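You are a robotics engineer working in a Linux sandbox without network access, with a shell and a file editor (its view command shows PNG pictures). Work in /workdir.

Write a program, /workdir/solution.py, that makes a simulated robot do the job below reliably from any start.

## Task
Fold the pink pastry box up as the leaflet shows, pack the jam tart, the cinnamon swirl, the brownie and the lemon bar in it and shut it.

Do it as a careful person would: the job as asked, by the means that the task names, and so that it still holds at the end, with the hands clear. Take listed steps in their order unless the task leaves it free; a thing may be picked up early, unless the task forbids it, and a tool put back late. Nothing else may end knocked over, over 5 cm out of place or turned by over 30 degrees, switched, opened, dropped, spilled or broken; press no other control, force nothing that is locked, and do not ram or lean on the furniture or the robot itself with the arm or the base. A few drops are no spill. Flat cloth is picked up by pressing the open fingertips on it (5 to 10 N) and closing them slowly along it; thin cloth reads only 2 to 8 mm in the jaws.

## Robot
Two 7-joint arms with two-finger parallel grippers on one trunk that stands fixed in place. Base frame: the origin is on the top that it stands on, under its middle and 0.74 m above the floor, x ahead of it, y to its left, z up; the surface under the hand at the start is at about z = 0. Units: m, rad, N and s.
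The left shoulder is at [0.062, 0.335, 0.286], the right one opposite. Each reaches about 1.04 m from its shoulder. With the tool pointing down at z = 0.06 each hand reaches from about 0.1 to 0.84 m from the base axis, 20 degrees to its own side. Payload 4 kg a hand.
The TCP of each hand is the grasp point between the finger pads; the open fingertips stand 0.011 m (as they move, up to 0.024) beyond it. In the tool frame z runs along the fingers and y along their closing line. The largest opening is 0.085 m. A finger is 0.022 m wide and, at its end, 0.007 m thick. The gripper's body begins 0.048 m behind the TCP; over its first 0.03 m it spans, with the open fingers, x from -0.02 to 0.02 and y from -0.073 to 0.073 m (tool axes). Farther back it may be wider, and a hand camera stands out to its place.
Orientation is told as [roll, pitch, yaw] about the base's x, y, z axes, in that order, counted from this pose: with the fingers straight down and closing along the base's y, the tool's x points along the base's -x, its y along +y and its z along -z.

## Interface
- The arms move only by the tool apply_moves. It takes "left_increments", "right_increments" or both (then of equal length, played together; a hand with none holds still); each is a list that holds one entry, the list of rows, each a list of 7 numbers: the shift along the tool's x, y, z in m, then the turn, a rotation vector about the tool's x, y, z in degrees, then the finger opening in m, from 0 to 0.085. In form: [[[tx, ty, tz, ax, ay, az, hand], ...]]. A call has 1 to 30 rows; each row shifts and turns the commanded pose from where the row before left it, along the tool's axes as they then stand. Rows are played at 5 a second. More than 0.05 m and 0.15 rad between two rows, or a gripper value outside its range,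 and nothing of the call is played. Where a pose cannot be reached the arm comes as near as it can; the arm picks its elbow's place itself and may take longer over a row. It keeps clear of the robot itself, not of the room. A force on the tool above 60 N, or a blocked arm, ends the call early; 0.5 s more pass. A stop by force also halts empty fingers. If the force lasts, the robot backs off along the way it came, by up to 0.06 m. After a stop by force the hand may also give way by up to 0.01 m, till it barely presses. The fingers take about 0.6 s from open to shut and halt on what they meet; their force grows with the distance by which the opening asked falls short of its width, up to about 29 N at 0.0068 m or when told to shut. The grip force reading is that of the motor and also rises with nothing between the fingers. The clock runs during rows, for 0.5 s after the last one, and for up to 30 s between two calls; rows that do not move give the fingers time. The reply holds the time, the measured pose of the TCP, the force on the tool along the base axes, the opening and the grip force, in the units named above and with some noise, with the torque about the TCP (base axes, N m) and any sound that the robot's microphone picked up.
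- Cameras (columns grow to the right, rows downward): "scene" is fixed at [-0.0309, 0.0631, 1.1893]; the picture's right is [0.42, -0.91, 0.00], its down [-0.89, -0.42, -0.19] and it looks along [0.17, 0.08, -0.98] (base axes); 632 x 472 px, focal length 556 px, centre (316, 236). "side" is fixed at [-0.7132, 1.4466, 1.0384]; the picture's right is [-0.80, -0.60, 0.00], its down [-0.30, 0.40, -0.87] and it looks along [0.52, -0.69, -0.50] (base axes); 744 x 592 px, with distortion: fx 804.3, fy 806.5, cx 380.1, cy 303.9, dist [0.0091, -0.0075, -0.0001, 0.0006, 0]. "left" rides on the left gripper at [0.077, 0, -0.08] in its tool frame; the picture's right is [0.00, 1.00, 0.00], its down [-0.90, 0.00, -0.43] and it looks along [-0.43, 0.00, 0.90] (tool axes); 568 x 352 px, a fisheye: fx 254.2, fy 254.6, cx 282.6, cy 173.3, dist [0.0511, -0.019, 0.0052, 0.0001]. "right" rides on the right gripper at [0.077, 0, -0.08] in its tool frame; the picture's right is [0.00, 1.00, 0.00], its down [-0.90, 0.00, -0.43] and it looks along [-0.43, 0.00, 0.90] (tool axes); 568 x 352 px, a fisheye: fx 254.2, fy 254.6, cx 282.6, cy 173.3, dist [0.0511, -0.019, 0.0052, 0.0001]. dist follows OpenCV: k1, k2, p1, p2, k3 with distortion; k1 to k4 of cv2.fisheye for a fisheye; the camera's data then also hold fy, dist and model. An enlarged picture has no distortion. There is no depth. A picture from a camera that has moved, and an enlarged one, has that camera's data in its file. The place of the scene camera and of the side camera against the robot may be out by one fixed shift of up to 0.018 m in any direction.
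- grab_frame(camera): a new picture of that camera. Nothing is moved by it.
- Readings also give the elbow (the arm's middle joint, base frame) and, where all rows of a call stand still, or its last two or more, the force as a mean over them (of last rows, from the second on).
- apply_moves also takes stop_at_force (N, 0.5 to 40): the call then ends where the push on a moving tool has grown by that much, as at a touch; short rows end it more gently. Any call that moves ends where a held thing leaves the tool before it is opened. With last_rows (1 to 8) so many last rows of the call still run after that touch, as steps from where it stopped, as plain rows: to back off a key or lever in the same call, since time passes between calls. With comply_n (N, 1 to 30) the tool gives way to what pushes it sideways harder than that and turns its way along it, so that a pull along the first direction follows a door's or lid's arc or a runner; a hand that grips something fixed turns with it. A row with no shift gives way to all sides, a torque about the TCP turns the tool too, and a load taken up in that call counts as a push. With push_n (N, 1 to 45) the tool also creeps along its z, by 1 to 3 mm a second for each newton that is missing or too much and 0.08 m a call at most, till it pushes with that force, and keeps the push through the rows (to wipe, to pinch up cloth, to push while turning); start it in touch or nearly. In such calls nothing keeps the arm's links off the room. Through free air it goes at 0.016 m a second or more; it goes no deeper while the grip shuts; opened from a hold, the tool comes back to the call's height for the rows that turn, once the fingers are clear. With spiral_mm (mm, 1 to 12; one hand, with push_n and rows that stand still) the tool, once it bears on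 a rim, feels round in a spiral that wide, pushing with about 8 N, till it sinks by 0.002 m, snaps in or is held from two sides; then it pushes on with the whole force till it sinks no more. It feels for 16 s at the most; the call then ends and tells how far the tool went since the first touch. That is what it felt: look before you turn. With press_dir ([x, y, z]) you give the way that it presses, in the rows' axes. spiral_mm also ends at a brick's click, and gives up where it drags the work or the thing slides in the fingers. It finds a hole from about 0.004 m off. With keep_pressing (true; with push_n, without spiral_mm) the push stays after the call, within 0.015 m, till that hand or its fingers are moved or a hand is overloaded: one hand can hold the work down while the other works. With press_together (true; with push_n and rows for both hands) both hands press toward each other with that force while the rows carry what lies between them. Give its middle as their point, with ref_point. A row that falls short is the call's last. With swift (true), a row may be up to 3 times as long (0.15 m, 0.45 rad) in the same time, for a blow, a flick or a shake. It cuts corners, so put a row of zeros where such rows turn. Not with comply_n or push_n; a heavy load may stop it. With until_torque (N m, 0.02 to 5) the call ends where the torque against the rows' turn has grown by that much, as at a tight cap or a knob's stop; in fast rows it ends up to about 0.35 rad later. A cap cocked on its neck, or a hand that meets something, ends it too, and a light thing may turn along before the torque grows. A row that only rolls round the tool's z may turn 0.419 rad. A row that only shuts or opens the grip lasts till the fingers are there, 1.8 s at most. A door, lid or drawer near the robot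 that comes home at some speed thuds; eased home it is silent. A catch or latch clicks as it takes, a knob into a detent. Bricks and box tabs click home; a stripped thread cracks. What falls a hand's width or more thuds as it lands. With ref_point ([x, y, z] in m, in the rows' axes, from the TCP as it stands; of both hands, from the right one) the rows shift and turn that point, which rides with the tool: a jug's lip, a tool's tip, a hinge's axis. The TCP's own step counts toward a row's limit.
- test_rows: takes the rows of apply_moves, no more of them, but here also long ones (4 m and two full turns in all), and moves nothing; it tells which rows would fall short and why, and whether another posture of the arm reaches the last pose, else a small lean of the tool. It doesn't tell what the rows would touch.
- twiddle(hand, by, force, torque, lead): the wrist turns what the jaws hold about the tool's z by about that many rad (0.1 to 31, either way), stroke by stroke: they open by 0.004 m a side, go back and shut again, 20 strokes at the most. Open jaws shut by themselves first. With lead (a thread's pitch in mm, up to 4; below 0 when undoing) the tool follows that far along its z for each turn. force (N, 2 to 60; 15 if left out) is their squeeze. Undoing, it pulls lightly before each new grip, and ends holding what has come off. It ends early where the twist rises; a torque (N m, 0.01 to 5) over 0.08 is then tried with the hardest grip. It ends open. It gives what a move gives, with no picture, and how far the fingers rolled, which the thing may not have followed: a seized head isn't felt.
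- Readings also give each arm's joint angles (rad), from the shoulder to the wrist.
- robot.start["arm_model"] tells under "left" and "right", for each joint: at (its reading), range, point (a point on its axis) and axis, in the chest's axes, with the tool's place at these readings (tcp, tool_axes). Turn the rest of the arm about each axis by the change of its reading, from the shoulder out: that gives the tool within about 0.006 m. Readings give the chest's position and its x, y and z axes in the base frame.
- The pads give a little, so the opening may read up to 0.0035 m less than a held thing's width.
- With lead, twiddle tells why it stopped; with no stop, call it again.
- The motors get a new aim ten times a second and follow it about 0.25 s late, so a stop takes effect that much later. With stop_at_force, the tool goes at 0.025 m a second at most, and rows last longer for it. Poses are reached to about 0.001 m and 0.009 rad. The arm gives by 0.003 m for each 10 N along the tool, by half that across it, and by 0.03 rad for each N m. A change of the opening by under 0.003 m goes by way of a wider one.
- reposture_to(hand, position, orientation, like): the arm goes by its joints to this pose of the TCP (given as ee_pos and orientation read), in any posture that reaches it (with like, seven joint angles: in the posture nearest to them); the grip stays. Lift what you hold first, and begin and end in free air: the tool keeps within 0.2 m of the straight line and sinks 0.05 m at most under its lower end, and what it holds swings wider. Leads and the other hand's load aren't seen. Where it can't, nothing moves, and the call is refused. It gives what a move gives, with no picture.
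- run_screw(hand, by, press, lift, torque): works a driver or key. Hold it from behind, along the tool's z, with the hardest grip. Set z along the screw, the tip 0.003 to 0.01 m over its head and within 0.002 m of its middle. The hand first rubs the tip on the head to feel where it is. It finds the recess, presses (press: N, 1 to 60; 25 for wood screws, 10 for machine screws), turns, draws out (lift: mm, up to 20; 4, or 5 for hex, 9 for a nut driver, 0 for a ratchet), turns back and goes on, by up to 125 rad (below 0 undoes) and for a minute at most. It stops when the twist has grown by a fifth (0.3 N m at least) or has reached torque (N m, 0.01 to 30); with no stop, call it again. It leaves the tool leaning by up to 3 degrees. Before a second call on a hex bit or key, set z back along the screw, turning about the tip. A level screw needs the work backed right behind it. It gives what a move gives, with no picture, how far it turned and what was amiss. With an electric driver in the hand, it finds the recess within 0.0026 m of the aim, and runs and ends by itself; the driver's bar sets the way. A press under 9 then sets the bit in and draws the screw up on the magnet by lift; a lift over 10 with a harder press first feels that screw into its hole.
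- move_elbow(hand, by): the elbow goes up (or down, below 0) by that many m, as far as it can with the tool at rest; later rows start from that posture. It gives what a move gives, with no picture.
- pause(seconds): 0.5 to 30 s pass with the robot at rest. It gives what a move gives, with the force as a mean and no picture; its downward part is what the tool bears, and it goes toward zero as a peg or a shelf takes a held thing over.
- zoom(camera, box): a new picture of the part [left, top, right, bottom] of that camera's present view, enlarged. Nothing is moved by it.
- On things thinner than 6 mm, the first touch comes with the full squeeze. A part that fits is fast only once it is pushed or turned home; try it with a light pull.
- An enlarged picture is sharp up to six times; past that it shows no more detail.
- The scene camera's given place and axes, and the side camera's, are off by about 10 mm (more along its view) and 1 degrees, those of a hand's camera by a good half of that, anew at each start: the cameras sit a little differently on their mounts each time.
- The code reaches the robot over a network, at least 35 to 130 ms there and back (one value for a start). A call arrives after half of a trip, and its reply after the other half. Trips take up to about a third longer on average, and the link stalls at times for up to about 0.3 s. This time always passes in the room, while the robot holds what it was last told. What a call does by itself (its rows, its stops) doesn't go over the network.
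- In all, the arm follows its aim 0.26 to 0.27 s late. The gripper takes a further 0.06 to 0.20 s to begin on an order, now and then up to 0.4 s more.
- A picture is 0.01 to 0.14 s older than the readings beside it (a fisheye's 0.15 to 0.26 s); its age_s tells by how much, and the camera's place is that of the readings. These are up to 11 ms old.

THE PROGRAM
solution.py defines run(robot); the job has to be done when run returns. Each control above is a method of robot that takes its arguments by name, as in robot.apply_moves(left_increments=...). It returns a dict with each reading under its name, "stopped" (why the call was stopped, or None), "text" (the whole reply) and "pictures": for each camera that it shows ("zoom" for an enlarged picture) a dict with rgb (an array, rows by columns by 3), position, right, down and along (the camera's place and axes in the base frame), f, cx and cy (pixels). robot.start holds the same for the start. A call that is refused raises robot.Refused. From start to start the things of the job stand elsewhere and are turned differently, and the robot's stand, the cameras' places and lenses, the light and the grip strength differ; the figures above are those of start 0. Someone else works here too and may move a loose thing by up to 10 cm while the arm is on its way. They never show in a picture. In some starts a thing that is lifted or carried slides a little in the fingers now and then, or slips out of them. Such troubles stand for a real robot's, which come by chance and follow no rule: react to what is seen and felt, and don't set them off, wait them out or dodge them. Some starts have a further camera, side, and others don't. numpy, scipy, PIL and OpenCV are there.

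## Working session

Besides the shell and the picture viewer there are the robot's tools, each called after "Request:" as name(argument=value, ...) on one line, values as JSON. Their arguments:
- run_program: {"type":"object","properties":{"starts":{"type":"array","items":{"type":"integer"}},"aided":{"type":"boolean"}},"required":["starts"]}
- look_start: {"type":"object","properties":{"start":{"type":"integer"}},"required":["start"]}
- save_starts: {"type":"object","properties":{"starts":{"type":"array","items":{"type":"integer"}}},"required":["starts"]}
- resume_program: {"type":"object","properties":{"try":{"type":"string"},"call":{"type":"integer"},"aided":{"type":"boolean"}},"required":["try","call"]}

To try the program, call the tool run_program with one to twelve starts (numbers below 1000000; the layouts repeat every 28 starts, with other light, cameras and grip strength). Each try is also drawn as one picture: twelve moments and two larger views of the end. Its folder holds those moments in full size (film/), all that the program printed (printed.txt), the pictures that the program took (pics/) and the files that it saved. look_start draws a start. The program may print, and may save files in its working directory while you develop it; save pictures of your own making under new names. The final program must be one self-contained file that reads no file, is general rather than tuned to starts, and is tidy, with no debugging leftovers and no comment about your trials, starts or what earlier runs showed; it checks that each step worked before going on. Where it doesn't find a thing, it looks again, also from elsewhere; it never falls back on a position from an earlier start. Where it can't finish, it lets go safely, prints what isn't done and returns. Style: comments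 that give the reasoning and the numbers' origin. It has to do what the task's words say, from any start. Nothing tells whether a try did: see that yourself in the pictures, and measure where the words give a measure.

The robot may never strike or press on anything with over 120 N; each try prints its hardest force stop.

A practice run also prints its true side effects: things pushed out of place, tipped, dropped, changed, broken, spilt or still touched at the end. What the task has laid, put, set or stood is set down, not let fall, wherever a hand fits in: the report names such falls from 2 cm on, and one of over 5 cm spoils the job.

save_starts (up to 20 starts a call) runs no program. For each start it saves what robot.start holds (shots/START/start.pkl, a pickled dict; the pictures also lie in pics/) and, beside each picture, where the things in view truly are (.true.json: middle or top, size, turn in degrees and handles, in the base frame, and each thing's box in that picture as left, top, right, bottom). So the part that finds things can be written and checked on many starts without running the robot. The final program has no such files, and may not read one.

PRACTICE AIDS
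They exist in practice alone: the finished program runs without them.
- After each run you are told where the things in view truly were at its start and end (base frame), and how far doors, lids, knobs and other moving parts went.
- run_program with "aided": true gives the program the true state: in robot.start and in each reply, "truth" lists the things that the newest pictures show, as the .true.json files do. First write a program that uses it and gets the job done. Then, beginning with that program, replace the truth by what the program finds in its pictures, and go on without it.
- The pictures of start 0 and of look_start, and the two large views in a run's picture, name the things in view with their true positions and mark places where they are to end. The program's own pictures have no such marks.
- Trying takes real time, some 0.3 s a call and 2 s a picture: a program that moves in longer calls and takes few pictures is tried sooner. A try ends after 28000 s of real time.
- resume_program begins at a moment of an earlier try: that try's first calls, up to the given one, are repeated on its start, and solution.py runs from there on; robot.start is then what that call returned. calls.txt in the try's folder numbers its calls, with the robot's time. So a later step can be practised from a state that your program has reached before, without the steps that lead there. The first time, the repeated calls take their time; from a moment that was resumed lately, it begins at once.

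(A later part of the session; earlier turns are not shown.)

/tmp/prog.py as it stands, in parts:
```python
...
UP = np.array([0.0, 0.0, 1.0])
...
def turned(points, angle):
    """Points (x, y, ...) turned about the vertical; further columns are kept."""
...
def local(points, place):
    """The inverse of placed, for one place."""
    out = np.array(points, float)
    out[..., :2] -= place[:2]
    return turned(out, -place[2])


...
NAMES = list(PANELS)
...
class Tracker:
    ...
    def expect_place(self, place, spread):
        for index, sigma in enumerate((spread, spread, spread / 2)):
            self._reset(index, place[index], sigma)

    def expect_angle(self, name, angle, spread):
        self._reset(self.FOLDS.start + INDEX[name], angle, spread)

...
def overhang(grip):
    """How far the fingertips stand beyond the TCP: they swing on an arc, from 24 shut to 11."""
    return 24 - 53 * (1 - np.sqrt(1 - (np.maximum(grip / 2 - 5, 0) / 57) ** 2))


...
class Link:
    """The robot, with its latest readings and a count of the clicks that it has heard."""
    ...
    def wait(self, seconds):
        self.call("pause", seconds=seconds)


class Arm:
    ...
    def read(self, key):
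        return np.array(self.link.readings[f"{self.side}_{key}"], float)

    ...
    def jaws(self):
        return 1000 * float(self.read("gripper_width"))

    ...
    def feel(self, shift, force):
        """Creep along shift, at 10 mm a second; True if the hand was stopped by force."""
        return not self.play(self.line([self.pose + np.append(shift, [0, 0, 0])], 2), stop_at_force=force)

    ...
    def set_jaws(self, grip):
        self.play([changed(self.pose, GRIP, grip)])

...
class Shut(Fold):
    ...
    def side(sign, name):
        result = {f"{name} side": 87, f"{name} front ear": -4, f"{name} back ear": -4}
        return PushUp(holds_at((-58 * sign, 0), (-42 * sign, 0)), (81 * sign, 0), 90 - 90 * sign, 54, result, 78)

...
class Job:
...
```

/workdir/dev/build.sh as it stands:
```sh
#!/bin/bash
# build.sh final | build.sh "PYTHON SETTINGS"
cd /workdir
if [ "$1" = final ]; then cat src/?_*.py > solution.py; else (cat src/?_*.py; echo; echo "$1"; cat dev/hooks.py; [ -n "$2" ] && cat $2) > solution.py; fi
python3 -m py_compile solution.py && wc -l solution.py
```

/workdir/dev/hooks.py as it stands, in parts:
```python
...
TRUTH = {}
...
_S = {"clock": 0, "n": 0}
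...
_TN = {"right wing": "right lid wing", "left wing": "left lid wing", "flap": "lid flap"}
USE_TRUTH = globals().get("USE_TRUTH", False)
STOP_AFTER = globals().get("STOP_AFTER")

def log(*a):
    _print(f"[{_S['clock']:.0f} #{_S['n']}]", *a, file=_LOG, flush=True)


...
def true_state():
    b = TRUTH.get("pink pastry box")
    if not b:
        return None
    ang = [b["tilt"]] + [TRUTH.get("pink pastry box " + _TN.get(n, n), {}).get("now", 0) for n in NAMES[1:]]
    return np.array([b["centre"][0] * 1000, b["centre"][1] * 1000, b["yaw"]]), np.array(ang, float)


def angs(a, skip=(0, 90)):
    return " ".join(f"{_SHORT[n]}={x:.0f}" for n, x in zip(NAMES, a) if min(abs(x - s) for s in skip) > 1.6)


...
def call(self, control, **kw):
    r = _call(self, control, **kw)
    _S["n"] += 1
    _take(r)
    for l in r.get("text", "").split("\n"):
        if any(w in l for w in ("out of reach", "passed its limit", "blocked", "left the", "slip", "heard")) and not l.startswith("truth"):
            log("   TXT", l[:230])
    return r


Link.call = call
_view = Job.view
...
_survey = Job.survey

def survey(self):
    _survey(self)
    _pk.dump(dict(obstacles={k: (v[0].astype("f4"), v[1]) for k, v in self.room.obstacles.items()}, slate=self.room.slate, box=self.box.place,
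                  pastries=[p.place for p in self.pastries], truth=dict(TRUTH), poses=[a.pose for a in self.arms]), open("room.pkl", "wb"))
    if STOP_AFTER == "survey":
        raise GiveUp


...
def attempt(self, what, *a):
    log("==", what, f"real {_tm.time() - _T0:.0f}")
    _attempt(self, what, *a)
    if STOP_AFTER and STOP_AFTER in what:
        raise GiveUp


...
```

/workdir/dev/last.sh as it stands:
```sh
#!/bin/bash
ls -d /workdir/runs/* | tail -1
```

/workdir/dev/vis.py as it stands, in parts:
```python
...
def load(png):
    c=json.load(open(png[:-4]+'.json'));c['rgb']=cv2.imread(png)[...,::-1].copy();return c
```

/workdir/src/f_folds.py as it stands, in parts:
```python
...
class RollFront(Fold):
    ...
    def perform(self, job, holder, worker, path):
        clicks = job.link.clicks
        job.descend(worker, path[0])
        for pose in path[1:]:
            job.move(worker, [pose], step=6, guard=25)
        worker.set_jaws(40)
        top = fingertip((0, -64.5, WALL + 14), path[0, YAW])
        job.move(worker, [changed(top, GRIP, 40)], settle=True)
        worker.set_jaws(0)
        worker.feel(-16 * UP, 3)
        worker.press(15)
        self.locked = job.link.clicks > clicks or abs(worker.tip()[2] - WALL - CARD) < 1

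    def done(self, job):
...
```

```bash
cd /workdir; cat $(dev/last.sh)/log.txt | cut -c1-200
```

```text
[28 #16]   locate brownie True err [ 0. -2.  0.] true [ 302. -200.  -60.] 0.017 0
[28 #16]   locate lemon bar True err [ 0. -2. -8.] true [ 336. -276. -148.] 0.017 0
[28 #16]   locate cinnamon swirl True err [0. 2. 0.] true [ 250. -310.  -28.] 0.017 0
[28 #16]   locate jam tart True err [-3.  4.  0.] true [ 215. -234.  -68.] 0.017 0
[28 #16] survey [197.2  54.2 -91.1] slate [ 275 -255  114] [array([ 302, -202,  120]), array([ 336, -278,   24]), array([ 250, -308,    0]), array([ 215., -234.,  -68.])] (16.5s)
[28 #16] == put up the sides real 43
[28 #16] choose left side l [360.   0.] hold [58. -5. 90. 12.] [197.2  54.2 -91.1] -> [317.2  14.2 -91.1] (1.5s)
[67 #25]   look l err [-0.3  1.2 -0.7] |  | off 
[67 #25] choose left side l [360.   0.] hold [58. -5. 90. 12.] [305.2  18.3 -90.7] -> stay (0.3s)
[80 #29]   look l err [ 0.1  0.7 -0.6] |  | off 
[86 #33]   look l err [ 0.3  0.6 -0.6] |  | off 
[128 #51]   look l err [ 0.   1.4 -0.8] | Ls=84 | off 
[128 #51] choose right side l [180.   0.] hold [-47.   0.   0.  12.] [305.4  18.  -90.8] -> [225.4  78.  -10.8] (2.2s)
[128 #51]  leg r [-81.5   0.  270. ] 10/10 (0.0s)
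[140 #54]   look r err [-0.3  0.9 -0.8] | Ls=84 | off 
[153 #62]   look r err [-1.1 -2.5 -0.6] | Ls=85 | off 
[153 #62] choose right side l [180.   0.] hold [-47.   0.   0.  12.] [225.  75. -11.] -> stay (0.0s)
[162 #65]   look l err [ 0.8  0.5 -0.4] | Ls=85 | off 
[169 #69]   look l err [ 1.2  0.6 -0.6] | Ls=84 | off 
[211 #87]   look l err [ 1.1  0.9 -0.6] | Rs=84 Ls=84 | off Rfe-4 Rbe-3
[211 #87] == fold in the front ears real 254
[211 #87] choose right front ear r [  0. -12.] hold [-40.  50.   0. -12.] [226.2  76.7 -11.6] -> stay (0.5s)
[227 #91]   look r err [ 1.5  1.  -0.7] | Rs=84 Ls=84 | off 
[233 #95]   look r err [ 1.7  0.9 -0.8] | Rs=84 Ls=84 | off 
[260 #105]   look r err [ 3.3 -0.2 -0.6] | Rs=77 Ls=84 Rfe=86 | off 
[260 #105] choose left front ear r [180. -12.] hold [ 25.  50. 225.   0.] [225.  76. -11.] -> [365.  96.  39.] (7.9s)
[260 #105]  leg l [81.5  0.  90. ] 8/8 (0.0s)
[276 #108]   look l err [-0.  -0.1 -0.2] | Rs=77 Ls=84 Rfe=86 | off 
[288 #116]   look l err [-0.5 -1.7 -0.5] | Rs=85 Ls=84 Rfe=86 | off Rs-8
[288 #116] choose left front ear r [180. -12.] hold [ 25.  50. 225.   0.] [366.7  93.4  38.5] -> stay (0.4s)
[297 #119]   look r err [-0.5 -1.7 -0.5] | Rs=85 Ls=84 Rfe=86 | off 
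[304 #123]   look r err [-0.6 -2.2 -0.5] | Rs=84 Ls=84 Rfe=86 | off 
[330 #133]   look r err [-0.4 -2.1 -0.8] | Rs=84 Ls=78 Rfe=86 Lfe=84 | off 
[330 #133] == raise the front wall real 396
[330 #133] choose front wall r [90.  0.] hold [-5. 55.  0. 12.] [367.   93.2  38.2] -> stay (0.1s)
[345 #137]   look r err [-0.3 -1.5 -0.8] | Rs=84 Ls=78 Rfe=86 Lfe=84 | off 
[352 #141]   look r err [-0.   0.1 -0.7] | Rs=84 Ls=78 Rfe=86 Lfe=84 | off 
[397 #159]   look r err [-0.2 -0.2 -0.6] | Rs=84 Ls=78 Rfe=86 Lfe=84 F=43 T=32 I=6 | off 
[397 #159] == lock the inner wall real 476
[397 #159] choose inner wall r [180.   0.] hold [  3.5  58.5 225.   12. ] [366.   95.7  38.4] -> stay (0.1s)
[409 #163]   look r err [-0.3 -1.3 -0.6] | Rs=84 Ls=78 Rfe=86 Lfe=84 F=43 T=32 I=6 | off 
[416 #167]   look r err [-0.3 -2.  -0.6] | Rs=84 Ls=78 Rfe=86 Lfe=84 F=43 T=32 I=6 | off 
[446 #190]   look r err [-1.7 -2.2 -0.8] | Rs=84 Ls=85 Rfe=86 Lfe=84 F=43 T=56 I=48 | off Rs+5 Rfe+4 Lfe+6 F+47 T+33 I+43
[446 #190] PRINT While trying to lock the inner wall: the inner wall stands at only 48 degrees.
[450 #194] choose inner wall r [180.   0.] hold [  3.5  58.5 225.   12. ] [367.  95.  39.] -> [407.  55.  39.] (3.9s)
[450 #194]  leg l [81.5  0.  90. ] 3/3 (0.0s)
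[462 #197]   look l err [-0.  -0.4 -0.3] | Rs=84 Ls=85 Rfe=86 Lfe=84 F=43 T=56 I=48 | off 
[473 #205]   look l err [-0.5 -1.5 -0.1] | Rs=85 Ls=85 Rfe=86 Lfe=84 F=43 T=56 I=48 | off 
[473 #205] choose inner wall r [180.   0.] hold [  3.5  58.5 225.   12. ] [406.6  53.6  38.9] -> stay (0.0s)
[482 #208]   look r err [-0.6 -1.7 -0.2] | Rs=85 Ls=85 Rfe=86 Lfe=84 F=43 T=56 I=48 | off 
[488 #212]   look r err [-0.5 -2.2 -0.5] | Rs=84 Ls=85 Rfe=86 Lfe=84 F=43 T=56 I=48 | off 
[502 #222] PRINT While trying to lock the inner wall: the right hand met something.
[503 #223]    TXT stopped in row 3 (right hand): the held thing left the tool; the commanded pose is now the measured one
[507 #226] choose inner wall r [180.   0.] hold [  3.5  58.5 225.   12. ] [407.   53.   38.5] -> [367.   13.   38.5] (3.7s)
[507 #226]  leg l [81.5  0.  90. ] 3/3 (0.0s)
[519 #229]   look l err [ -1.5 -16.6   0.5] | Rs=84 Ls=85 Rfe=86 Lfe=84 F=40 T=74 I=6 | off F+3 T-18 I+42
[519 #229] choose inner wall r [180.   0.] hold [  3.5  58.5 225.   12. ] [398.  67.  38.] -> [358.  27.  38.] (4.0s)
[519 #229]  leg l [81.5  0.  90. ] 3/3 (0.0s)
[524 #231]   look l err [-0.5 -0.9 -0.5] | Rs=84 Ls=85 Rfe=86 Lfe=84 F=40 T=74 I=6 | off 
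[535 #239]   look l err [-0.3 -0.6 -0.2] | Rs=85 Ls=85 Rfe=86 Lfe=84 F=40 T=74 I=6 | off 
[535 #239] choose inner wall r [180.   0.] hold [  3.5  58.5 225.   12. ] [358.2  25.4  37.8] -> stay (0.1s)
[543 #242]   look r err [-0.3 -0.7 -0.2] | Rs=85 Ls=85 Rfe=86 Lfe=84 F=40 T=74 I=6 | off 
[550 #246]   look r err [-0.4 -0.9 -0.2] | Rs=84 Ls=85 Rfe=86 Lfe=84 F=40 T=74 I=6 | off 
[565 #256] PRINT While trying to lock the inner wall: the right hand met something.
[570 #260] choose inner wall r [180.   0.] hold [  3.5  58.5 225.   12. ] [358.3  25.1  37.8] -> [398.3 -14.9  37.8] (4.4s)
[570 #260]  leg l [81.5  0.  90. ] 3/3 (0.0s)
[582 #263]   look l err [ -2.7 -28.3  -0.2] | Rs=84 Ls=85 Rfe=86 Lfe=84 F=28 T=81 I=-4 | off F+12 T-7 I+10
[582 #263] choose inner wall r [180.   0.] hold [  3.5  58.5 225.   12. ] [343.  49.  38.] -> [403. -11.  38.] (3.3s)
[582 #263]  leg l [81.5  0.  90. ] 4/4 (0.0s)
[587 #265]   look l err [-0.8 -0.3 -0.2] | Rs=84 Ls=85 Rfe=86 Lfe=84 F=28 T=81 I=-4 | off 
[598 #273]   look l err [-0.  -0.9 -0.2] | Rs=85 Ls=85 Rfe=86 Lfe=84 F=28 T=81 I=-4 | off 
[598 #273] choose inner wall r [180.   0.] hold [  3.5  58.5 225.   12. ] [400.6  -9.7  37.8] -> stay (0.0s)
[606 #276]   look r err [ 0.  -1.  -0.2] | Rs=85 Ls=85 Rfe=86 Lfe=84 F=28 T=81 I=-4 | off 
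[613 #280]   look r err [-0.6 -1.4 -0.3] | Rs=84 Ls=85 Rfe=86 Lfe=84 F=28 T=81 I=-4 | off 
[626 #289] PRINT While trying to lock the inner wall: the right hand met something.
[631 #293] PRINT Not done: lock the inner wall; fold in the back ears; get hold of the lid; raise the back wall; fold the lid's wings; fold the lid's flap; pack the pastries; shut the lid.
[635 #297] END real 705
[635 #297] Rs=84 Ls=85 Rfe=86 Lfe=84 F=39 T=81 {'brownie': ([-194.0, -100.0, 17.0], 0), 'lemon bar': ([-214.0, -181.0, 17.0], 0), 'cinnamon swirl': ([-302.0, -155.0, 17.0], 0), 'jam tart': ([-283.0, -
```

```bash
cd /workdir && cat dev/e8.py; cat dev/e9.py | head -30; grep -h "" runs/01[89]_start4/log.txt runs/020_start4/log.txt | cut -c1-170 | head -50; ls runs/039_start4/film runs/039_start4/pics | head -30; cat /tmp/mock_all.txt
```

```text
def run(robot):
    r=Rig(robot);r.frame();L,R=r.L,r.R
    log(r.ang(),L.q,R.q)
    H,W=L,R
    H.still(3,push=[0,0,-15],keep_pressing=True)
    def S(vi,vo,z):
        g=vi-vo;return W.wind(r.Q((0,(vi+vo)/2,z),180,(0,0,depth(g)),g=g))
    q=S(-135,-195,110);W.go(q);W.sync();W.go(S(-135,-195,65))
    for p in [(-92,-152,76),(-52,-112,77),(-36,-100,68),(-34,-98,52),(-34,-98,44),(-34,-70,44),(-36,-69,28),(-42,-69,16),(-54,-69,14),(-60,-68,14),(-64,-64,14)]:
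        W.go(S(*p),step=6,stop_at_force=25);r.say(W,f'{p}',(0,0,depth(W.q[6])));log(r.r['right_gripper_width'],r.r['right_gripper_force'])
    r.shot('side')
    W.grip(40);r.say(W,'open');r.up(W);r.up(H)
    r.play({R:R.route(r.Q((200,0,150),180)),L:L.route(r.Q((-150,120,150),-90))})
    r.shot('side');r.shot('scene');r.say(W,'end')
def run(robot):
    r=Rig(robot);r.frame();L,R=r.L,r.R
    log(r.ang(),L.q,R.q)
    r.up(L);park(r,L)
    r.play({R:R.route(r.Q((35,-38,8),90))});r.hold(R)
    r.play({L:L.route(r.Q((-130,100,110),0))})
    ear(r,-1,1,L,148,10,z=25,lean=0);r.up(R);park(r,R)
    flap(r,L,R,(77.6,200),0,45.4,(-55,200),150);park(r,L)
    flap(r,R,L,(-77.6,200),180,45.4,(52,150),150);park(r,R)
    flap(r,R,L,(0,248),90,46,(0,135),165,hlean=14)
    park(r,L);park(r,R)
    r.shot('side',(0,100,25),220);r.shot('scene',(0,100,25),220);r.say(R,'end')
frame [296.  31.   0.] -89.0
Ls=77 Rs=82 Lfe=87 Rfe=85 Rbe=-9 [240.8 230.1 174.4 271.2   0.5   0.    0. ] [ 343.6 -169.1  166.4   91.1    0.2    0.3    0. ]
grip [219.8] [-81.3   0.3  40. ] F [0.3 0.1 0.1] Ls=90 Rs=82 Lfe=87 Rfe=85 Rbe=-9
0.0021
moved [221.6] [-156.3   47.    40.2] F [-0.9  1.   0.2] Ls=90 Rs=82 Lfe=87 Rfe=85 BOX[-78.6  24.4   0. ] -16 t0
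frame [319. 110.   0.] -105.0
edge [246.0] [  -0.7 -176.5    0.1] F [ 0.2 -0.  -0.5] Ls=80 Rs=82 Rfe=85 Rbe=-9 BOX[0.4 2.2 0. ] 0 t0
  arc [249.5] [  -0.7 -174.    14.5] F [-0.4 -4.3  0.6] Ls=80 Rs=82 Lfe=86 Rfe=85 F=4 T=5 I=4 Rbe=-8 BOX[0.2 3.2 0. ] 0 t0
  arc [252.5] [  -0.6 -166.9   33.1] F [-0.5 -5.   1.6] Ls=80 Rs=82 Lfe=86 Rfe=85 F=4 T=15 I=14 Rbe=-8 BOX[0.2 3.2 0. ] 0 t0
  arc [255.5] [  -1.  -148.8   43.8] F [ 0.4 -3.1  2. ] Ls=80 Rs=82 Lfe=86 Rfe=85 T=42 I=17 Rbe=-8 BOX[0.2 3.2 0. ] 0 t0
rel [257.8] [   0.4 -185.6    6.5] F [ 0.5  0.8 -0.7] Ls=80 Rs=82 Lfe=86 Rfe=85 T=17 I=4 Rbe=-8 BOX[0.2 3.2 0. ] 0 t0
up [259.0] [   0.1 -171.6    7. ] F [ 0.1 -3.6  0.3] Ls=80 Rs=82 Lfe=86 Rfe=85 T=17 I=4 Rbe=-8 BOX[0.2 3.2 0. ] 0 t0
up [260.3] [   0.4 -154.1   32.3] F [-0.5 -2.3  1.9] Ls=80 Rs=82 Lfe=86 Rfe=85 T=38 I=14 Rbe=-8 BOX[0.2 3.2 0. ] 0 t0
up [261.7] [   1.9 -134.8   52.9] F [ 0.6 -2.5  0.5] Ls=80 Rs=82 Lfe=86 Rfe=85 F=13 T=44 I=16 Rbe=-8 BOX[0.2 3.2 0. ] 0 t0
up [263.1] [   0.5 -110.4   67.6] F [ 0.2 -2.1  0.6] Ls=80 Rs=82 Lfe=86 Rfe=85 F=26 T=53 I=16 Rbe=-8 BOX[0.2 3.2 0. ] 0 t0
up [264.4] [  0.2 -84.6  75.9] F [ 1.3 -1.8  1.5] Ls=80 Rs=82 Lfe=86 Rfe=85 F=43 T=62 I=15 Rbe=-8 BOX[0.2 3.2 0. ] 0 t0
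up [265.8] [ -0.3 -60.   79.4] F [ 0.8 -0.3  0.9] Ls=80 Rs=82 Lfe=86 Rfe=85 F=61 T=61 I=14 Rbe=-8 BOX[0.2 3.2 0. ] 0 t0
up [266.7] [ -0.  -44.7  76.6] F [-0.6 -0.2  1.6] Ls=80 Rs=82 Lfe=86 Rfe=86 F=73 T=62 I=14 Rbe=-8 BOX[0.2 3.2 0. ] 0 t0
rel [279.4] [   0.7 -125.3   79.7] F [-0.3 -1.   0. ] Ls=80 Rs=82 Lfe=86 Rfe=85 F=40 T=35 I=5 Rbe=-8 BOX[0.2 3.2 0. ] 0 t0
frame [321. 108.   0.] -105.0
Ls=80 Rs=82 Lfe=86 Rfe=85 F=38 T=36 I=5 Rbe=-8 [372.8  93.5  27.1 165.   11.2  -3.1   0. ] [186.6 144.5 130.6 344.9  -0.3  -0.3   0. ]
(-92, -152, 76) [294.9] [  -0.5 -121.8   73.9] F [0.2 0.3 0.2] Ls=80 Rs=82 Lfe=86 Rfe=85 F=62 T=46 I=7 Rbe=-8
0.0599 0.1
(-52, -112, 77) [297.1] [ -0.2 -82.   74.2] F [ 0.3 -0.5  0. ] Ls=80 Rs=82 Lfe=94 Rfe=92 F=87 T=49 I=7 Rbe=-8
0.0599 0.0
(-36, -100, 68) [299.0] [ -0.6 -67.7  66. ] F [ 0.3 -1.2  2.5] Ls=83 Rs=84 Lfe=102 Rfe=99 F=91 T=58 I=14 Rbe=-8
0.0645 0.0
(-34, -98, 52) [300.2] [ -0.5 -64.7  51.5] F [-0.4  0.3  5.8] Ls=87 Rs=87 Lfe=100 Rfe=97 F=91 T=63 I=35 Rbe=-8
0.0654 1.7
(-34, -98, 44) [301.1] [ -0.8 -64.8  43.4] F [0.2 0.6 2. ] Ls=88 Rs=88 Lfe=93 Rfe=93 F=90 T=77 I=37 Rbe=-8
0.0654 0.3
(-34, -70, 44) [302.3] [  0.  -50.7  41.4] F [-0.9  0.4  0.8] Ls=89 Rs=89 Lfe=90 Rfe=90 F=89 T=85 I=31 Rbe=-8
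0.0364 0.4
(-36, -69, 28) [303.5] [ -0.5 -51.5  26.4] F [-0.9 -0.1  2.6] Ls=90 Rs=90 Lfe=90 Rfe=90 F=90 T=100 I=36 Rbe=-8
0.0327 0.7
(-42, -69, 16) [305.3] [ -0.  -55.   13.4] F [-0.1 -0.4  2. ] Ls=90 Rs=90 Lfe=90 Rfe=90 F=90 T=101 I=52 Rbe=-8
0.0265 1.5
(-54, -69, 14) [306.2] [  0.  -58.9  13.2] F [ 0.9 -0.1  4.4] Ls=90 Rs=90 Lfe=90 Rfe=90 F=90 T=99 I=64 Rbe=-8
0.0188 11.3
(-60, -68, 14) [307.5] [ -0.  -61.7  13.6] F [ 1.9 -0.1  6.4] Ls=89 Rs=90 Lfe=90 Rfe=90 F=89 T=82 I=88 Rbe=-8
0.0134 17.2
(-64, -64, 14) [308.8] [ -0.3 -64.8  13.9] F [ 1.6 -2.6  6.3] Ls=89 Rs=89 Lfe=90 Rfe=90 F=90 T=74 I=107 Rbe=-8
0.0064 18.8
open [311.0] [ -0.3 -64.7  14. ] F [ 0.1 -0.3 -0.2] Ls=89 Rs=89 Lfe=90 Rfe=90 F=90 T=79 I=100 Rbe=-8
end [315.6] [201.3   1.1 149.3] F [-0.   0.5  0.7] Ls=89 Rs=89 Rfe=90 T=80 Rbe=-8
frame [321. 108.   0.] -105.0
Ls=89 Rs=90 Rfe=90 T=81 Rbe=-8 [477.  220.1 173.2 165.3   0.1  -0.2   0. ] [270.3 -86.9 173.4  75.2   0.   -0.3   0. ] ['stopped', 'text', 'clock', 'left_ee_pos', 'left_o
   SOUND heard click, click
top [325.0] [ -1.3 -64.8  56.1] F [-0.4 -0.6  0.5] Ls=89 Rs=90 Lfe=90 Rfe=90 F=90 T=89 I=91 Rbe=-8
top [326.6] [ -1.4 -64.6  55.6] F [ 4.4 -0.2 13.3] Ls=89 Rs=90 Lfe=90 Rfe=90 F=90 T=89 I=91 Rbe=-8
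runs/039_start4/film:
00_0s.png
01_53s.png
02_80s.png
03_99s.png
04_128s.png
05_174s.png
06_223s.png
07_287s.png
08_358s.png
09_426s.png
10_526s.png
11_635s.png

runs/039_start4/pics:
000_left.json
000_left.png
000_right.json
000_right.png
000_scene.json
000_scene.png
000_side.json
000_side.png
007_right.json
007_right.png
009_left.json
009_left.png
012_right.json
012_right.png
014_right.json
--- 0 The box is folded, packed and shut.
    {'rows': 2588, 'calls': 350, 'pics': 66, 'moves': 9} 53s ['right side: arms -38', 'right side: arms -61', 'right side: arms -96']
--- 1 The box is folded, packed and shut.
    {'rows': 2844, 'calls': 374, 'pics': 71, 'moves': 11} 78s []
--- 2 The box is folded, packed and shut.
    {'rows': 2751, 'calls': 379, 'pics': 72, 'moves': 11} 87s []
--- 3 The box is folded, packed and shut.
    {'rows': 2472, 'calls': 328, 'pics': 61, 'moves': 6} 51s ['right side: arms -28', 'right side: arms -62']
--- 4 The box is folded, packed and shut.
    {'rows': 2544, 'calls': 341, 'pics': 63, 'moves': 7} 47s []
--- 5 The box is folded, packed and shut.
    {'rows': 2656, 'calls': 347, 'pics': 63, 'moves': 7} 57s []
--- 6 The box is folded, packed and shut.
    {'rows': 2648, 'calls': 348, 'pics': 64, 'moves': 8} 51s []
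--- 7 The box is folded, packed and shut.
    {'rows': 2561, 'calls': 330, 'pics': 60, 'moves': 6} 47s []
--- 8 The box is folded, packed and shut.
    {'rows': 2472, 'calls': 334, 'pics': 62, 'moves': 6} 49s []
--- 9 While trying to put up the sides: there is no place on the table where the arms can do it.
While trying to put up the sides: there is no place on the table where the arms can do it.
While trying to put up the sides: there is no place on the table where the arms can do it.
While trying to put up the sides: there is no place on the table where the arms can do it.
Not done: put up the sides; fold in the front ears; raise the front wall; lock the inner wall; fold in the back ears; get hold of the lid; raise the back wall; fold the lid's wings; fold the lid's flap; pack the pastries; shut the lid.
    {'rows': 40, 'calls': 20, 'pics': 0, 'moves': 0} 4s []
--- 10 The box is folded, packed and shut.
    {'rows': 2590, 'calls': 360, 'pics': 69, 'moves': 10} 56s []
--- 11 The box is folded, packed and shut.
    {'rows': 2732, 'calls': 365, 'pics': 69, 'moves': 10} 58s []
--- 12 The box is folded, packed and shut.
    {'rows': 2423, 'calls': 329, 'pics': 62, 'moves': 6} 50s []
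--- 13 The box is folded, packed and shut.
    {'rows': 2381, 'calls': 329, 'pics': 62, 'moves': 6} 51s []
```

```bash
cd /workdir && python3 - <<'EOF'
s=open('dev/hooks.py').read()
s=s.replace('''    return r


Link.call = call''','''    if VERBOSE and any(v in str(_S.get("tag")) for v in VERBOSE) and control != "grab_frame" and true_state():
        job, t = _S["job"], true_state()
        for arm in job.arms:
            if f"{arm.side}_increments" in kw or (control == "pause" and arm is _S.get("last")):
                _S["last"] = arm
                ax = Rotation.from_euler("xyz", arm.read("orientation")).as_matrix() * [-1, 1, -1]
                tip = 1000 * arm.read("ee_pos") + ax[:, 2] * overhang(arm.jaws())
                log("    ", arm.side[0], local(tip, t[0]), "F", turned(arm.read("force"), -t[0][2]), f"g {arm.jaws():.1f}/{float(arm.read('gripper_force')):.0f}",
                    angs(t[1], (0,)) if t[1].round().tolist() != _S.get("ang") else "", "STOP" if r["stopped"] else "")
                _S["ang"] = t[1].round().tolist()
    return r


VERBOSE = globals().get("VERBOSE", ())
Link.call = call''')
s=s.replace('''def survey(self):
    _survey(self)
''','''RESUME = globals().get("RESUME")   # (run folder, call, first step)


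def survey(self):
    _S["job"] = self
    if RESUME:
        d = _pk.load(open(f"/workdir/runs/{RESUME[0]}/room.pkl", "rb"))
        self.room.obstacles, self.room.slate = d["obstacles"], d["slate"]
        _pk.dump(d, open("room.pkl", "wb"))
        for p, q in zip(self.pastries, d["pastries"]):
            p.place = q
        with open(f"/workdir/runs/{RESUME[0]}/records.pkl", "rb") as f, contextlib.suppress(EOFError):
            while True:
                r = _pk.load(f)
                if r["n"] > RESUME[1]:
                    break
                self.box.state[:], self.box.cover, rec = r["state"], r["cover"], r
        t = rec["truth"]
        if t:
            for n, x in zip(NAMES, t[1]):
                TRUTH.setdefault("pink pastry box " + _TN.get(n, n), {"now": x})
            t = true_state() or t
            self.box.expect_place(t[0], 1)
            for n, x in zip(NAMES[1:], t[1][1:]):
                self.box.expect_angle(n, x, 2)
        _S["skip"] = True
        _S["n"] = RESUME[1]
        return
    _survey(self)
''')
s=s.replace('''    log("==", what, f"real''','''    if _S.get("skip") and RESUME[2] not in what:
        return
    _S["skip"] = False
    log("==", what, f"real''')
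s=s.replace("STOP_AFTER = globals()","TRIES = globals().get(\"TRIES\")\nif TRIES:\n    Job.TRIES = TRIES\nSTOP_AFTER = globals()")
open('dev/hooks.py','w').write(s)
EOF
sed -n 157,162p runs/039_start4/calls.txt | cut -c1-150
dev/build.sh "USE_TRUTH=2.5;RESUME=('039_start4',159,'lock');STOP_AFTER='lock';TRIES=1;VERBOSE=['inner']"
cat > dev/recs.py <<'EOF'
import pickle,cv2,numpy as np
def records(run):
    out=[]
    with open(f'/workdir/runs/{run}/records.pkl','rb') as f:
        while True:
            try: r=pickle.load(f)
            except Exception: break
            r['picture']['rgb']=cv2.imdecode(r['picture']['rgb'],1);out.append(r)
    return out
if __name__=='__main__':
    import sys
    R=[r for r in records(sys.argv[1]) if r['n'] in map(int,sys.argv[2:])]
    ims=[r['picture']['rgb'][...,::-1].copy() for r in R]
    for im,r in zip(ims,R): cv2.putText(im,str(r['n']),(5,20),0,.7,(0,255,255),2)
    c=min(3,len(ims));ims+=[0*ims[0]]*(-len(ims)%c)
    cv2.imwrite('/tmp/v.png',np.vstack([np.hstack(ims[i:i+c]) for i in range(0,len(ims),c)]))
EOF
python3 dev/recs.py 039_start4 159 167 190
```

```text
157 395.8 s apply_moves
158 396.9 s apply_moves
159 396.9 s grab_frame
160 404.0 s apply_moves
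161 405.3 s apply_moves
162 408.9 s apply_moves
1813 solution.py
```

Request:
resume_program(try="039_start4", call=159, aided=true)

```text
start 4: the program ran to its end; ended at 452 s after 35 calls; force stops 0; side effects: none; picture: runs/040_start4/film.png
truly, at the start (base frame, m): pink pastry box middle [0.197, 0.054, 0.001], turned -91.0 degrees; jam tart middle [0.215, -0.234, 0.017], turned -68.0 degrees; pink pastry box inside top [0.198, 0.054, 0.002], turned -91.0 degrees; cinnamon swirl middle [0.25, -0.31, 0.017], turned -28.0 degrees; brownie middle [0.302, -0.2, 0.017], turned -60.0 degrees; lemon bar middle [0.336, -0.276, 0.017], turned -148.0 degrees; pink pastry box right lid wing middle [0.384, -0.047, 0.001], turned to 0.0 degrees (shut 90.0, open 0.0); pink pastry box right back ear middle [0.289, -0.055, 0.001], turned to 0.0 degrees (shut 90.0, open 0.0); pink pastry box lid middle [0.382, 0.051, 0.001], turned to 0.0 degrees (shut 90.0, open 0.0); pink pastry box back wall middle [0.291, 0.053, 0.001], turned to -0.0 degrees (shut 90.0, open 0.0); pink pastry box lid flap middle [0.468, 0.05, 0.001], turned to 0.0 degrees (shut 90.0, open 0.0); pink pastry box right side middle [0.196, -0.054, 0.001], turned to -0.0 degrees (shut 90.0, open 0.0); pink pastry box left lid wing middle [0.386, 0.15, 0.001], turned to 0.0 degrees (shut 90.0, open 0.0); serving slate middle [0.275, -0.254, 0.004], turned -68.0 degrees; pink pastry box left back ear middle [0.292, 0.16, 0.001], turned to 0.0 degrees (shut 90.0, open 0.0); pink pastry box right front ear middle [0.102, -0.053, 0.001], turned to -0.0 degrees (shut 90.0, open 0.0)
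truly, at the end (base frame, m): pink pastry box middle [0.362, 0.098, 0.001], turned 39.0 degrees; jam tart middle [0.215, -0.234, 0.017], turned -68.0 degrees; pink pastry box inside top [0.361, 0.099, 0.002], turned 39.0 degrees; cinnamon swirl middle [0.25, -0.31, 0.017], turned -28.0 degrees; brownie middle [0.302, -0.2, 0.017], turned -60.0 degrees; lemon bar middle [0.336, -0.276, 0.017], turned -148.0 degrees; pink pastry box wall top middle [0.403, 0.048, 0.055], turned to 88.5 degrees (shut 90.0, open 0.0); pink pastry box inner wall middle [0.401, 0.05, 0.029], turned to 90.7 degrees (shut 90.0, open 0.0); pink pastry box front wall middle [0.405, 0.046, 0.028], turned to 89.5 degrees (shut 90.0, open 0.0); pink pastry box left front ear middle [0.363, 0.015, 0.028], turned to 89.6 degrees (shut 90.0, open 0.0); pink pastry box right front ear middle [0.443, 0.081, 0.028], turned to 89.6 degrees (shut 90.0, open 0.0); pink pastry box right back ear middle [0.366, 0.222, 0.028], turned to -0.4 degrees (shut 90.0, open 0.0); pink pastry box left back ear middle [0.24, 0.119, 0.028], turned to -0.4 degrees (shut 90.0, open 0.0); pink pastry box back wall middle [0.303, 0.171, 0.001], turned to 0.1 degrees (shut 90.0, open 0.0); pink pastry box right side middle [0.425, 0.15, 0.028], turned to 89.2 degrees (shut 90.0, open 0.0); pink pastry box left side middle [0.299, 0.047, 0.028], turned to 89.2 degrees (shut 90.0, open 0.0)
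truly, parts that move: pink pastry box right lid wing turns from 90 (shut) to 0 (open) degrees: 0 at the start, 0 to 0.2 on the way, 0.2 at the end; pink pastry box right back ear turns from 90 (shut) to 0 (open) degrees: 0 at the start, -13.7 to 0.2 on the way, -0.4 at the end; pink pastry box lid turns from 90 (shut) to 0 (open) degrees: 0 at the start, -0.1 to 0.2 on the way, -0.1 at the end; pink pastry box back wall turns from 90 (shut) to 0 (open) degrees: -0 at the start, -0.4 to 0.2 on the way, 0.1 at the end; pink pastry box lid flap turns from 90 (shut) to 0 (open) degrees: 0 at the start, 0 to 0 on the way, 0 at the end; pink pastry box right side turns from 90 (shut) to 0 (open) degrees: -0 at the start, -0 to 144.5 on the way, 89.2 at the end; pink pastry box left lid wing turns from 90 (shut) to 0 (open) degrees: 0 at the start, 0 to 0.1 on the way, 0.1 at the end; pink pastry box left back ear turns from 90 (shut) to 0 (open) degrees: 0 at the start, -10.5 to 0.3 on the way, -0.4 at the end
```

```bash
cd /workdir; cat $(dev/last.sh)/log.txt | cut -c1-200
```

```text
[397 #159] == lock the inner wall real 360
[397 #159] choose inner wall r [180.   0.] hold [  3.5  58.5 225.   12. ] [362.  98.  39.] -> stay (0.1s)
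[404 #160]      l [ -0.4  55.6 131.1] F [-0.5  0.4  0.4] g 0.1/24 Rs=85 Ls=78 Rfe=86 Lfe=80 F=44 T=30 I=5 
[405 #161]      l [  2.3  55.6 132.7] F [ 0.2 -0.5  0.1] g 0.1/24  
[409 #162]      r [   0.1 -165.   137.3] F [0.  0.5 0.5] g 59.7/0  
[409 #163]   look r err [ 0.  -0.6 -0.2] | Rs=85 Ls=78 Rfe=86 Lfe=80 F=44 T=30 I=5 | off 
[410 #164]      l [ 0.3 54.8 71.9] F [-0.5 -0.3 -0.4] g 0.1/24  
[414 #165]      l [-0.1 52.7  4.6] F [ 0.3  0.  -0.7] g 0.1/24  
[416 #166]      l [-0.1 52.5  3.6] F [-0.2  0.4 16.1] g 0.1/20  
[416 #167]   look r err [ 0.  -1.9 -0.5] | Rs=85 Ls=78 Rfe=86 Lfe=80 F=44 T=30 I=5 | off 
[417 #168]      r [  -1.6 -166.8   80.4] F [-0.3 -0.3 -0.7] g 59.7/0  
[419 #169]      r [  -1.7 -166.7   64.5] F [ 0.3  0.2 -0.6] g 59.7/0  
[421 #170]      r [  -1.7 -123.4   76. ] F [-0.1 -0.9  1. ] g 59.7/0 Rs=85 Ls=77 Rfe=86 Lfe=83 F=66 T=34 I=6 
[423 #171]      r [ -0.8 -84.1  75.8] F [ 0.  -0.8 -0.1] g 59.7/0 Rs=84 Ls=78 Rfe=91 Lfe=96 F=89 T=39 I=7 
[425 #172]      r [ -0.4 -68.8  67.7] F [-0.3 -1.3  2.1] g 64.3/0 Rs=84 Ls=82 Rfe=107 Lfe=104 F=92 T=56 I=13 
[426 #173]      r [ -0.2 -65.4  54.7] F [-1.9  1.4  5.9] g 65.8/2 Rs=86 Ls=86 Rfe=103 Lfe=102 F=91 T=56 I=37 
[427 #174]      r [  0.3 -67.6  44.3] F [-0.4 -0.7  2.4] g 65.1/1 Rs=87 Ls=87 Rfe=93 Lfe=93 F=90 T=67 I=50 
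[428 #175]      r [ -0.3 -54.1  44.2] F [-0.   0.1  0.9] g 36.4/0 Rs=88 Ls=88 Rfe=90 Lfe=90 F=88 T=73 I=43 
[430 #176]      r [ -0.8 -54.1  27.8] F [-0.7  0.6  1.2] g 33.9/0 Rs=89 Ls=89 Rfe=90 Lfe=90 F=88 T=91 I=48 
[432 #177]      r [ -1.9 -56.9  16. ] F [0.5 0.5 1.3] g 27.5/1 Rs=90 Ls=90 Rfe=90 Lfe=90 F=89 T=98 I=56 
[432 #178]      r [ -1.1 -59.2  14.4] F [-0.2  5.5  1.9] g 17.2/7 Rs=90 Ls=90 Rfe=90 Lfe=90 F=89 T=97 I=68 
[434 #179]      r [ -0.9 -62.7  15.2] F [-2.   3.4  4.3] g 11.4/14 Rs=90 Ls=90 Rfe=90 Lfe=90 F=89 T=78 I=95 
[436 #180]      r [ -0.8 -65.2  14.9] F [0.  1.1 3. ] g 6.4/30 Rs=89 Ls=89 Rfe=90 Lfe=90 F=90 T=75 I=105 
[437 #181]      r [ -0.8 -65.2  14.8] F [ 0.4 -1.1  0.3] g 40.2/0 Rs=89 Ls=89 Rfe=90 Lfe=90 F=90 T=79 I=100 
[438 #182]      r [ -1.9 -66.8  69.3] F [ 0.4 -0.5 -0.5] g 40.2/0  
[439 #183]      r [ -1.9 -66.8  67.4] F [ 0.  -0.3  0.1] g 0.1/22  
[441 #184]      r [ -1.2 -66.2  56.4] F [0.6 0.3 0.4] g 0.1/22 Rs=89 Ls=89 Rfe=90 Lfe=90 F=90 T=85 I=94 STOP
[443 #185]    TXT heard: click, click
[443 #185]      r [ -0.6 -65.9  55.5] F [-4.3  0.1 14.1] g 0.1/21 Rs=89 Ls=89 Rfe=90 Lfe=90 F=90 T=88 I=91 
[444 #186]      r [ -1.5 -67.7 117.8] F [-0.3 -0.1  0.2] g 0.1/23  
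[445 #187]      r [ -1.5 -67.7 117.4] F [ 0.   0.2 -0.4] g 0.1/22  
[447 #188]      l [ -0.6  55.1 120.1] F [ 0.3  0.2 -0.2] g 0.1/24  
[448 #189]      l [ -0.5  55.  120.1] F [0.1 0.2 0.2] g 0.1/24  
[448 #190]   look r err [-1.3 -2.8 -0.5] |  | off 
[448 #190] PRINT Not done: lock the inner wall; fold in the back ears; get hold of the lid; raise the back wall; fold the lid's wings; fold the lid's flap; pack the pastries; shut the lid.
[449 #191]      l [ -0.8  54.2 126.9] F [ 0.3 -0.4  0.5] g 0.1/24  
[450 #192]      l [ -0.7  54.6 126.4] F [-0.1  0.1  1. ] g 0.1/23  
[451 #193]      r [ -1.8 -67.8 126.7] F [ 0.4 -0.   0.2] g 0.1/22  
[452 #194]      r [ -2.1 -67.7 126.3] F [ 0.7  0.1 -1.2] g 0.1/22  
[452 #194] END real 422
[452 #194]  {'brownie': ([-234.0, -194.0, 17.0], 0), 'lemon bar': ([-256.0, -274.0, 17.0], 0), 'cinnamon swirl': ([-344.0, -247.0, 17.0], 0), 'jam tart': ([-323.0, -166.0, 17.0], 0)}
```

View /tmp/v.png

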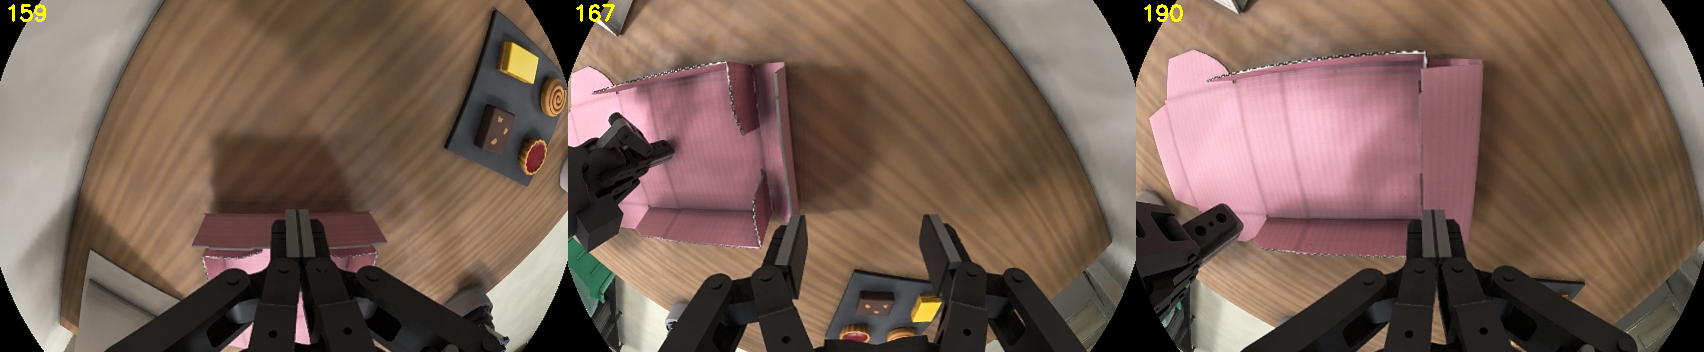

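```bash
cd /workdir && python3 - <<'EOF'
s=open('src/f_folds.py').read()
s=s.replace('''        worker.set_jaws(40)
        top = fingertip''','''        worker.set_jaws(0)
        worker.feel(-6 * UP, 8)
        job.link.wait(0.5)
        worker.set_jaws(40)
        top = fingertip''')
open('src/f_folds.py','w').write(s)
EOF
dev/build.sh "USE_TRUTH=2.5;RESUME=('039_start4',159,'lock');TRIES=2;VERBOSE=['inner']"; tail -n +30 /tmp/mock_all.txt | grep -v "^While" | cut -c1-200
```

```text
1816 solution.py
    {'rows': 2423, 'calls': 329, 'pics': 62, 'moves': 6} 50s []
--- 13 The box is folded, packed and shut.
    {'rows': 2381, 'calls': 329, 'pics': 62, 'moves': 6} 51s []
--- 14 The box is folded, packed and shut.
    {'rows': 2617, 'calls': 346, 'pics': 66, 'moves': 8} 58s []
--- 15 The box is folded, packed and shut.
    {'rows': 2664, 'calls': 359, 'pics': 67, 'moves': 9} 63s []
--- 16 The box is folded, packed and shut.
    {'rows': 2813, 'calls': 373, 'pics': 70, 'moves': 10} 77s []
--- 17 The box is folded, packed and shut.
    {'rows': 2823, 'calls': 368, 'pics': 69, 'moves': 10} 56s []
--- 18 The box is folded, packed and shut.
    {'rows': 2596, 'calls': 352, 'pics': 66, 'moves': 8} 62s []
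--- 19 The box is folded, packed and shut.
    {'rows': 2834, 'calls': 371, 'pics': 69, 'moves': 10} 50s []
--- 20 The box is folded, packed and shut.
    {'rows': 2629, 'calls': 348, 'pics': 66, 'moves': 8} 51s []
--- 21 While trying to shut the lid: MOCK short left span 645 739 roll 122 275 [ 365. -317.  150.   57.    0.   30.].
Not done: shut the lid.
    {'rows': 2307, 'calls': 334, 'pics': 61, 'moves': 11} 76s []
--- 22 The box is folded, packed and shut.
    {'rows': 2691, 'calls': 357, 'pics': 67, 'moves': 9} 65s ['back wall: arms -13']
--- 23 While trying to put up the sides: there is no place on the table where the arms can do it.
Not done: put up the sides; fold in the front ears; raise the front wall; lock the inner wall; fold in the back ears; get hold of the lid; raise the back wall; fold the lid's wings; fold the lid's fla
    {'rows': 40, 'calls': 20, 'pics': 0, 'moves': 0} 3s []
--- 24 The box is folded, packed and shut.
    {'rows': 2468, 'calls': 325, 'pics': 60, 'moves': 5} 50s []
--- 25 The box is folded, packed and shut.
    {'rows': 2817, 'calls': 382, 'pics': 73, 'moves': 12} 67s []
--- 26 While trying to put up the sides: there is no place on the table where the arms can do it.
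Not done: put up the sides; fold in the front ears; raise the front wall; lock the inner wall; fold in the back ears; get hold of the lid; raise the back wall; fold the lid's wings; fold the lid's fla
    {'rows': 40, 'calls': 20, 'pics': 0, 'moves': 0} 3s []
--- 27 While trying to pack the pastries: there is no place on the table where the arms can do it.
Not done: pack the pastries; shut the lid.
    {'rows': 2084, 'calls': 293, 'pics': 56, 'moves': 8} 57s []
```

Request:
resume_program(try="039_start4", call=159, aided=true)

```text
start 4: the program ran to its end; ended at 672 s after 130 calls; force stops 0; side effects: none; picture: runs/041_start4/film.png
truly, at the start (base frame, m): pink pastry box middle [0.197, 0.054, 0.001], turned -91.0 degrees; jam tart middle [0.215, -0.234, 0.017], turned -68.0 degrees; pink pastry box inside top [0.198, 0.054, 0.002], turned -91.0 degrees; cinnamon swirl middle [0.25, -0.31, 0.017], turned -28.0 degrees; brownie middle [0.302, -0.2, 0.017], turned -60.0 degrees; lemon bar middle [0.336, -0.276, 0.017], turned -148.0 degrees; pink pastry box right lid wing middle [0.384, -0.047, 0.001], turned to 0.0 degrees (shut 90.0, open 0.0); pink pastry box right back ear middle [0.289, -0.055, 0.001], turned to 0.0 degrees (shut 90.0, open 0.0); pink pastry box lid middle [0.382, 0.051, 0.001], turned to 0.0 degrees (shut 90.0, open 0.0); pink pastry box back wall middle [0.291, 0.053, 0.001], turned to -0.0 degrees (shut 90.0, open 0.0); pink pastry box lid flap middle [0.468, 0.05, 0.001], turned to 0.0 degrees (shut 90.0, open 0.0); pink pastry box right side middle [0.196, -0.054, 0.001], turned to -0.0 degrees (shut 90.0, open 0.0); pink pastry box left lid wing middle [0.386, 0.15, 0.001], turned to 0.0 degrees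 (shut 90.0, open 0.0); serving slate middle [0.275, -0.254, 0.004], turned -68.0 degrees; pink pastry box left back ear middle [0.292, 0.16, 0.001], turned to 0.0 degrees (shut 90.0, open 0.0); pink pastry box right front ear middle [0.102, -0.053, 0.001], turned to -0.0 degrees (shut 90.0, open 0.0)
truly, at the end (base frame, m): pink pastry box middle [0.447, 0.101, 0.001], turned 89.0 degrees; jam tart middle [0.215, -0.234, 0.017], turned -68.0 degrees; pink pastry box inside top [0.446, 0.101, 0.002], turned 89.0 degrees; cinnamon swirl middle [0.25, -0.31, 0.017], turned -28.0 degrees; brownie middle [0.302, -0.2, 0.017], turned -60.0 degrees; lemon bar middle [0.336, -0.276, 0.017], turned -148.0 degrees; pink pastry box lid flap middle [0.183, 0.107, 0.017], turned to 45.1 degrees (shut 90.0, open 0.0); pink pastry box lid middle [0.263, 0.105, 0.001], turned to 0.0 degrees (shut 90.0, open 0.0); pink pastry box right back ear middle [0.38, 0.157, 0.03], turned to 81.6 degrees (shut 90.0, open 0.0); pink pastry box left back ear middle [0.378, 0.047, 0.03], turned to 83.8 degrees (shut 90.0, open 0.0); pink pastry box back wall middle [0.353, 0.103, 0.001], turned to -0.0 degrees (shut 90.0, open 0.0); pink pastry box right lid wing middle [0.262, 0.203, 0.001], turned to 0.2 degrees (shut 90.0, open 0.0); pink pastry box left lid wing middle [0.257, 0.007, 0.001], turned to 0.2 degrees (shut 90.0, open 0.0); pink pastry box right side middle [0.449, 0.184, 0.028], turned to 85.9 degrees (shut 90.0, open 0.0); pink pastry box left side middle [0.446, 0.017, 0.028], turned to 84.8 degrees (shut 90.0, open 0.0); pink pastry box inner wall middle [0.523, 0.099, 0.056], turned to 60.3 degrees (shut 90.0, open 0.0)
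truly, parts that move: pink pastry box right lid wing turns from 90 (shut) to 0 (open) degrees: 0 at the start, 0 to 0.2 on the way, 0.2 at the end; pink pastry box right back ear turns from 90 (shut) to 0 (open) degrees: 0 at the start, -0.4 to 139 on the way, 81.6 at the end; pink pastry box lid turns from 90 (shut) to 0 (open) degrees: 0 at the start, -0.1 to 0.1 on the way, 0 at the end; pink pastry box back wall turns from 90 (shut) to 0 (open) degrees: -0 at the start, -0.1 to 0.2 on the way, -0 at the end; pink pastry box lid flap turns from 90 (shut) to 0 (open) degrees: 0 at the start, 0 to 83.1 on the way, 45.1 at the end; pink pastry box right side turns from 90 (shut) to 0 (open) degrees: -0 at the start, -0 to 91 on the way, 85.9 at the end; pink pastry box left lid wing turns from 90 (shut) to 0 (open) degrees: 0 at the start, 0 to 0.2 on the way, 0.2 at the end; pink pastry box left back ear turns from 90 (shut) to 0 (open) degrees: 0 at the start, -0.4 to 142.4 on the way, 83.8 at the end
```

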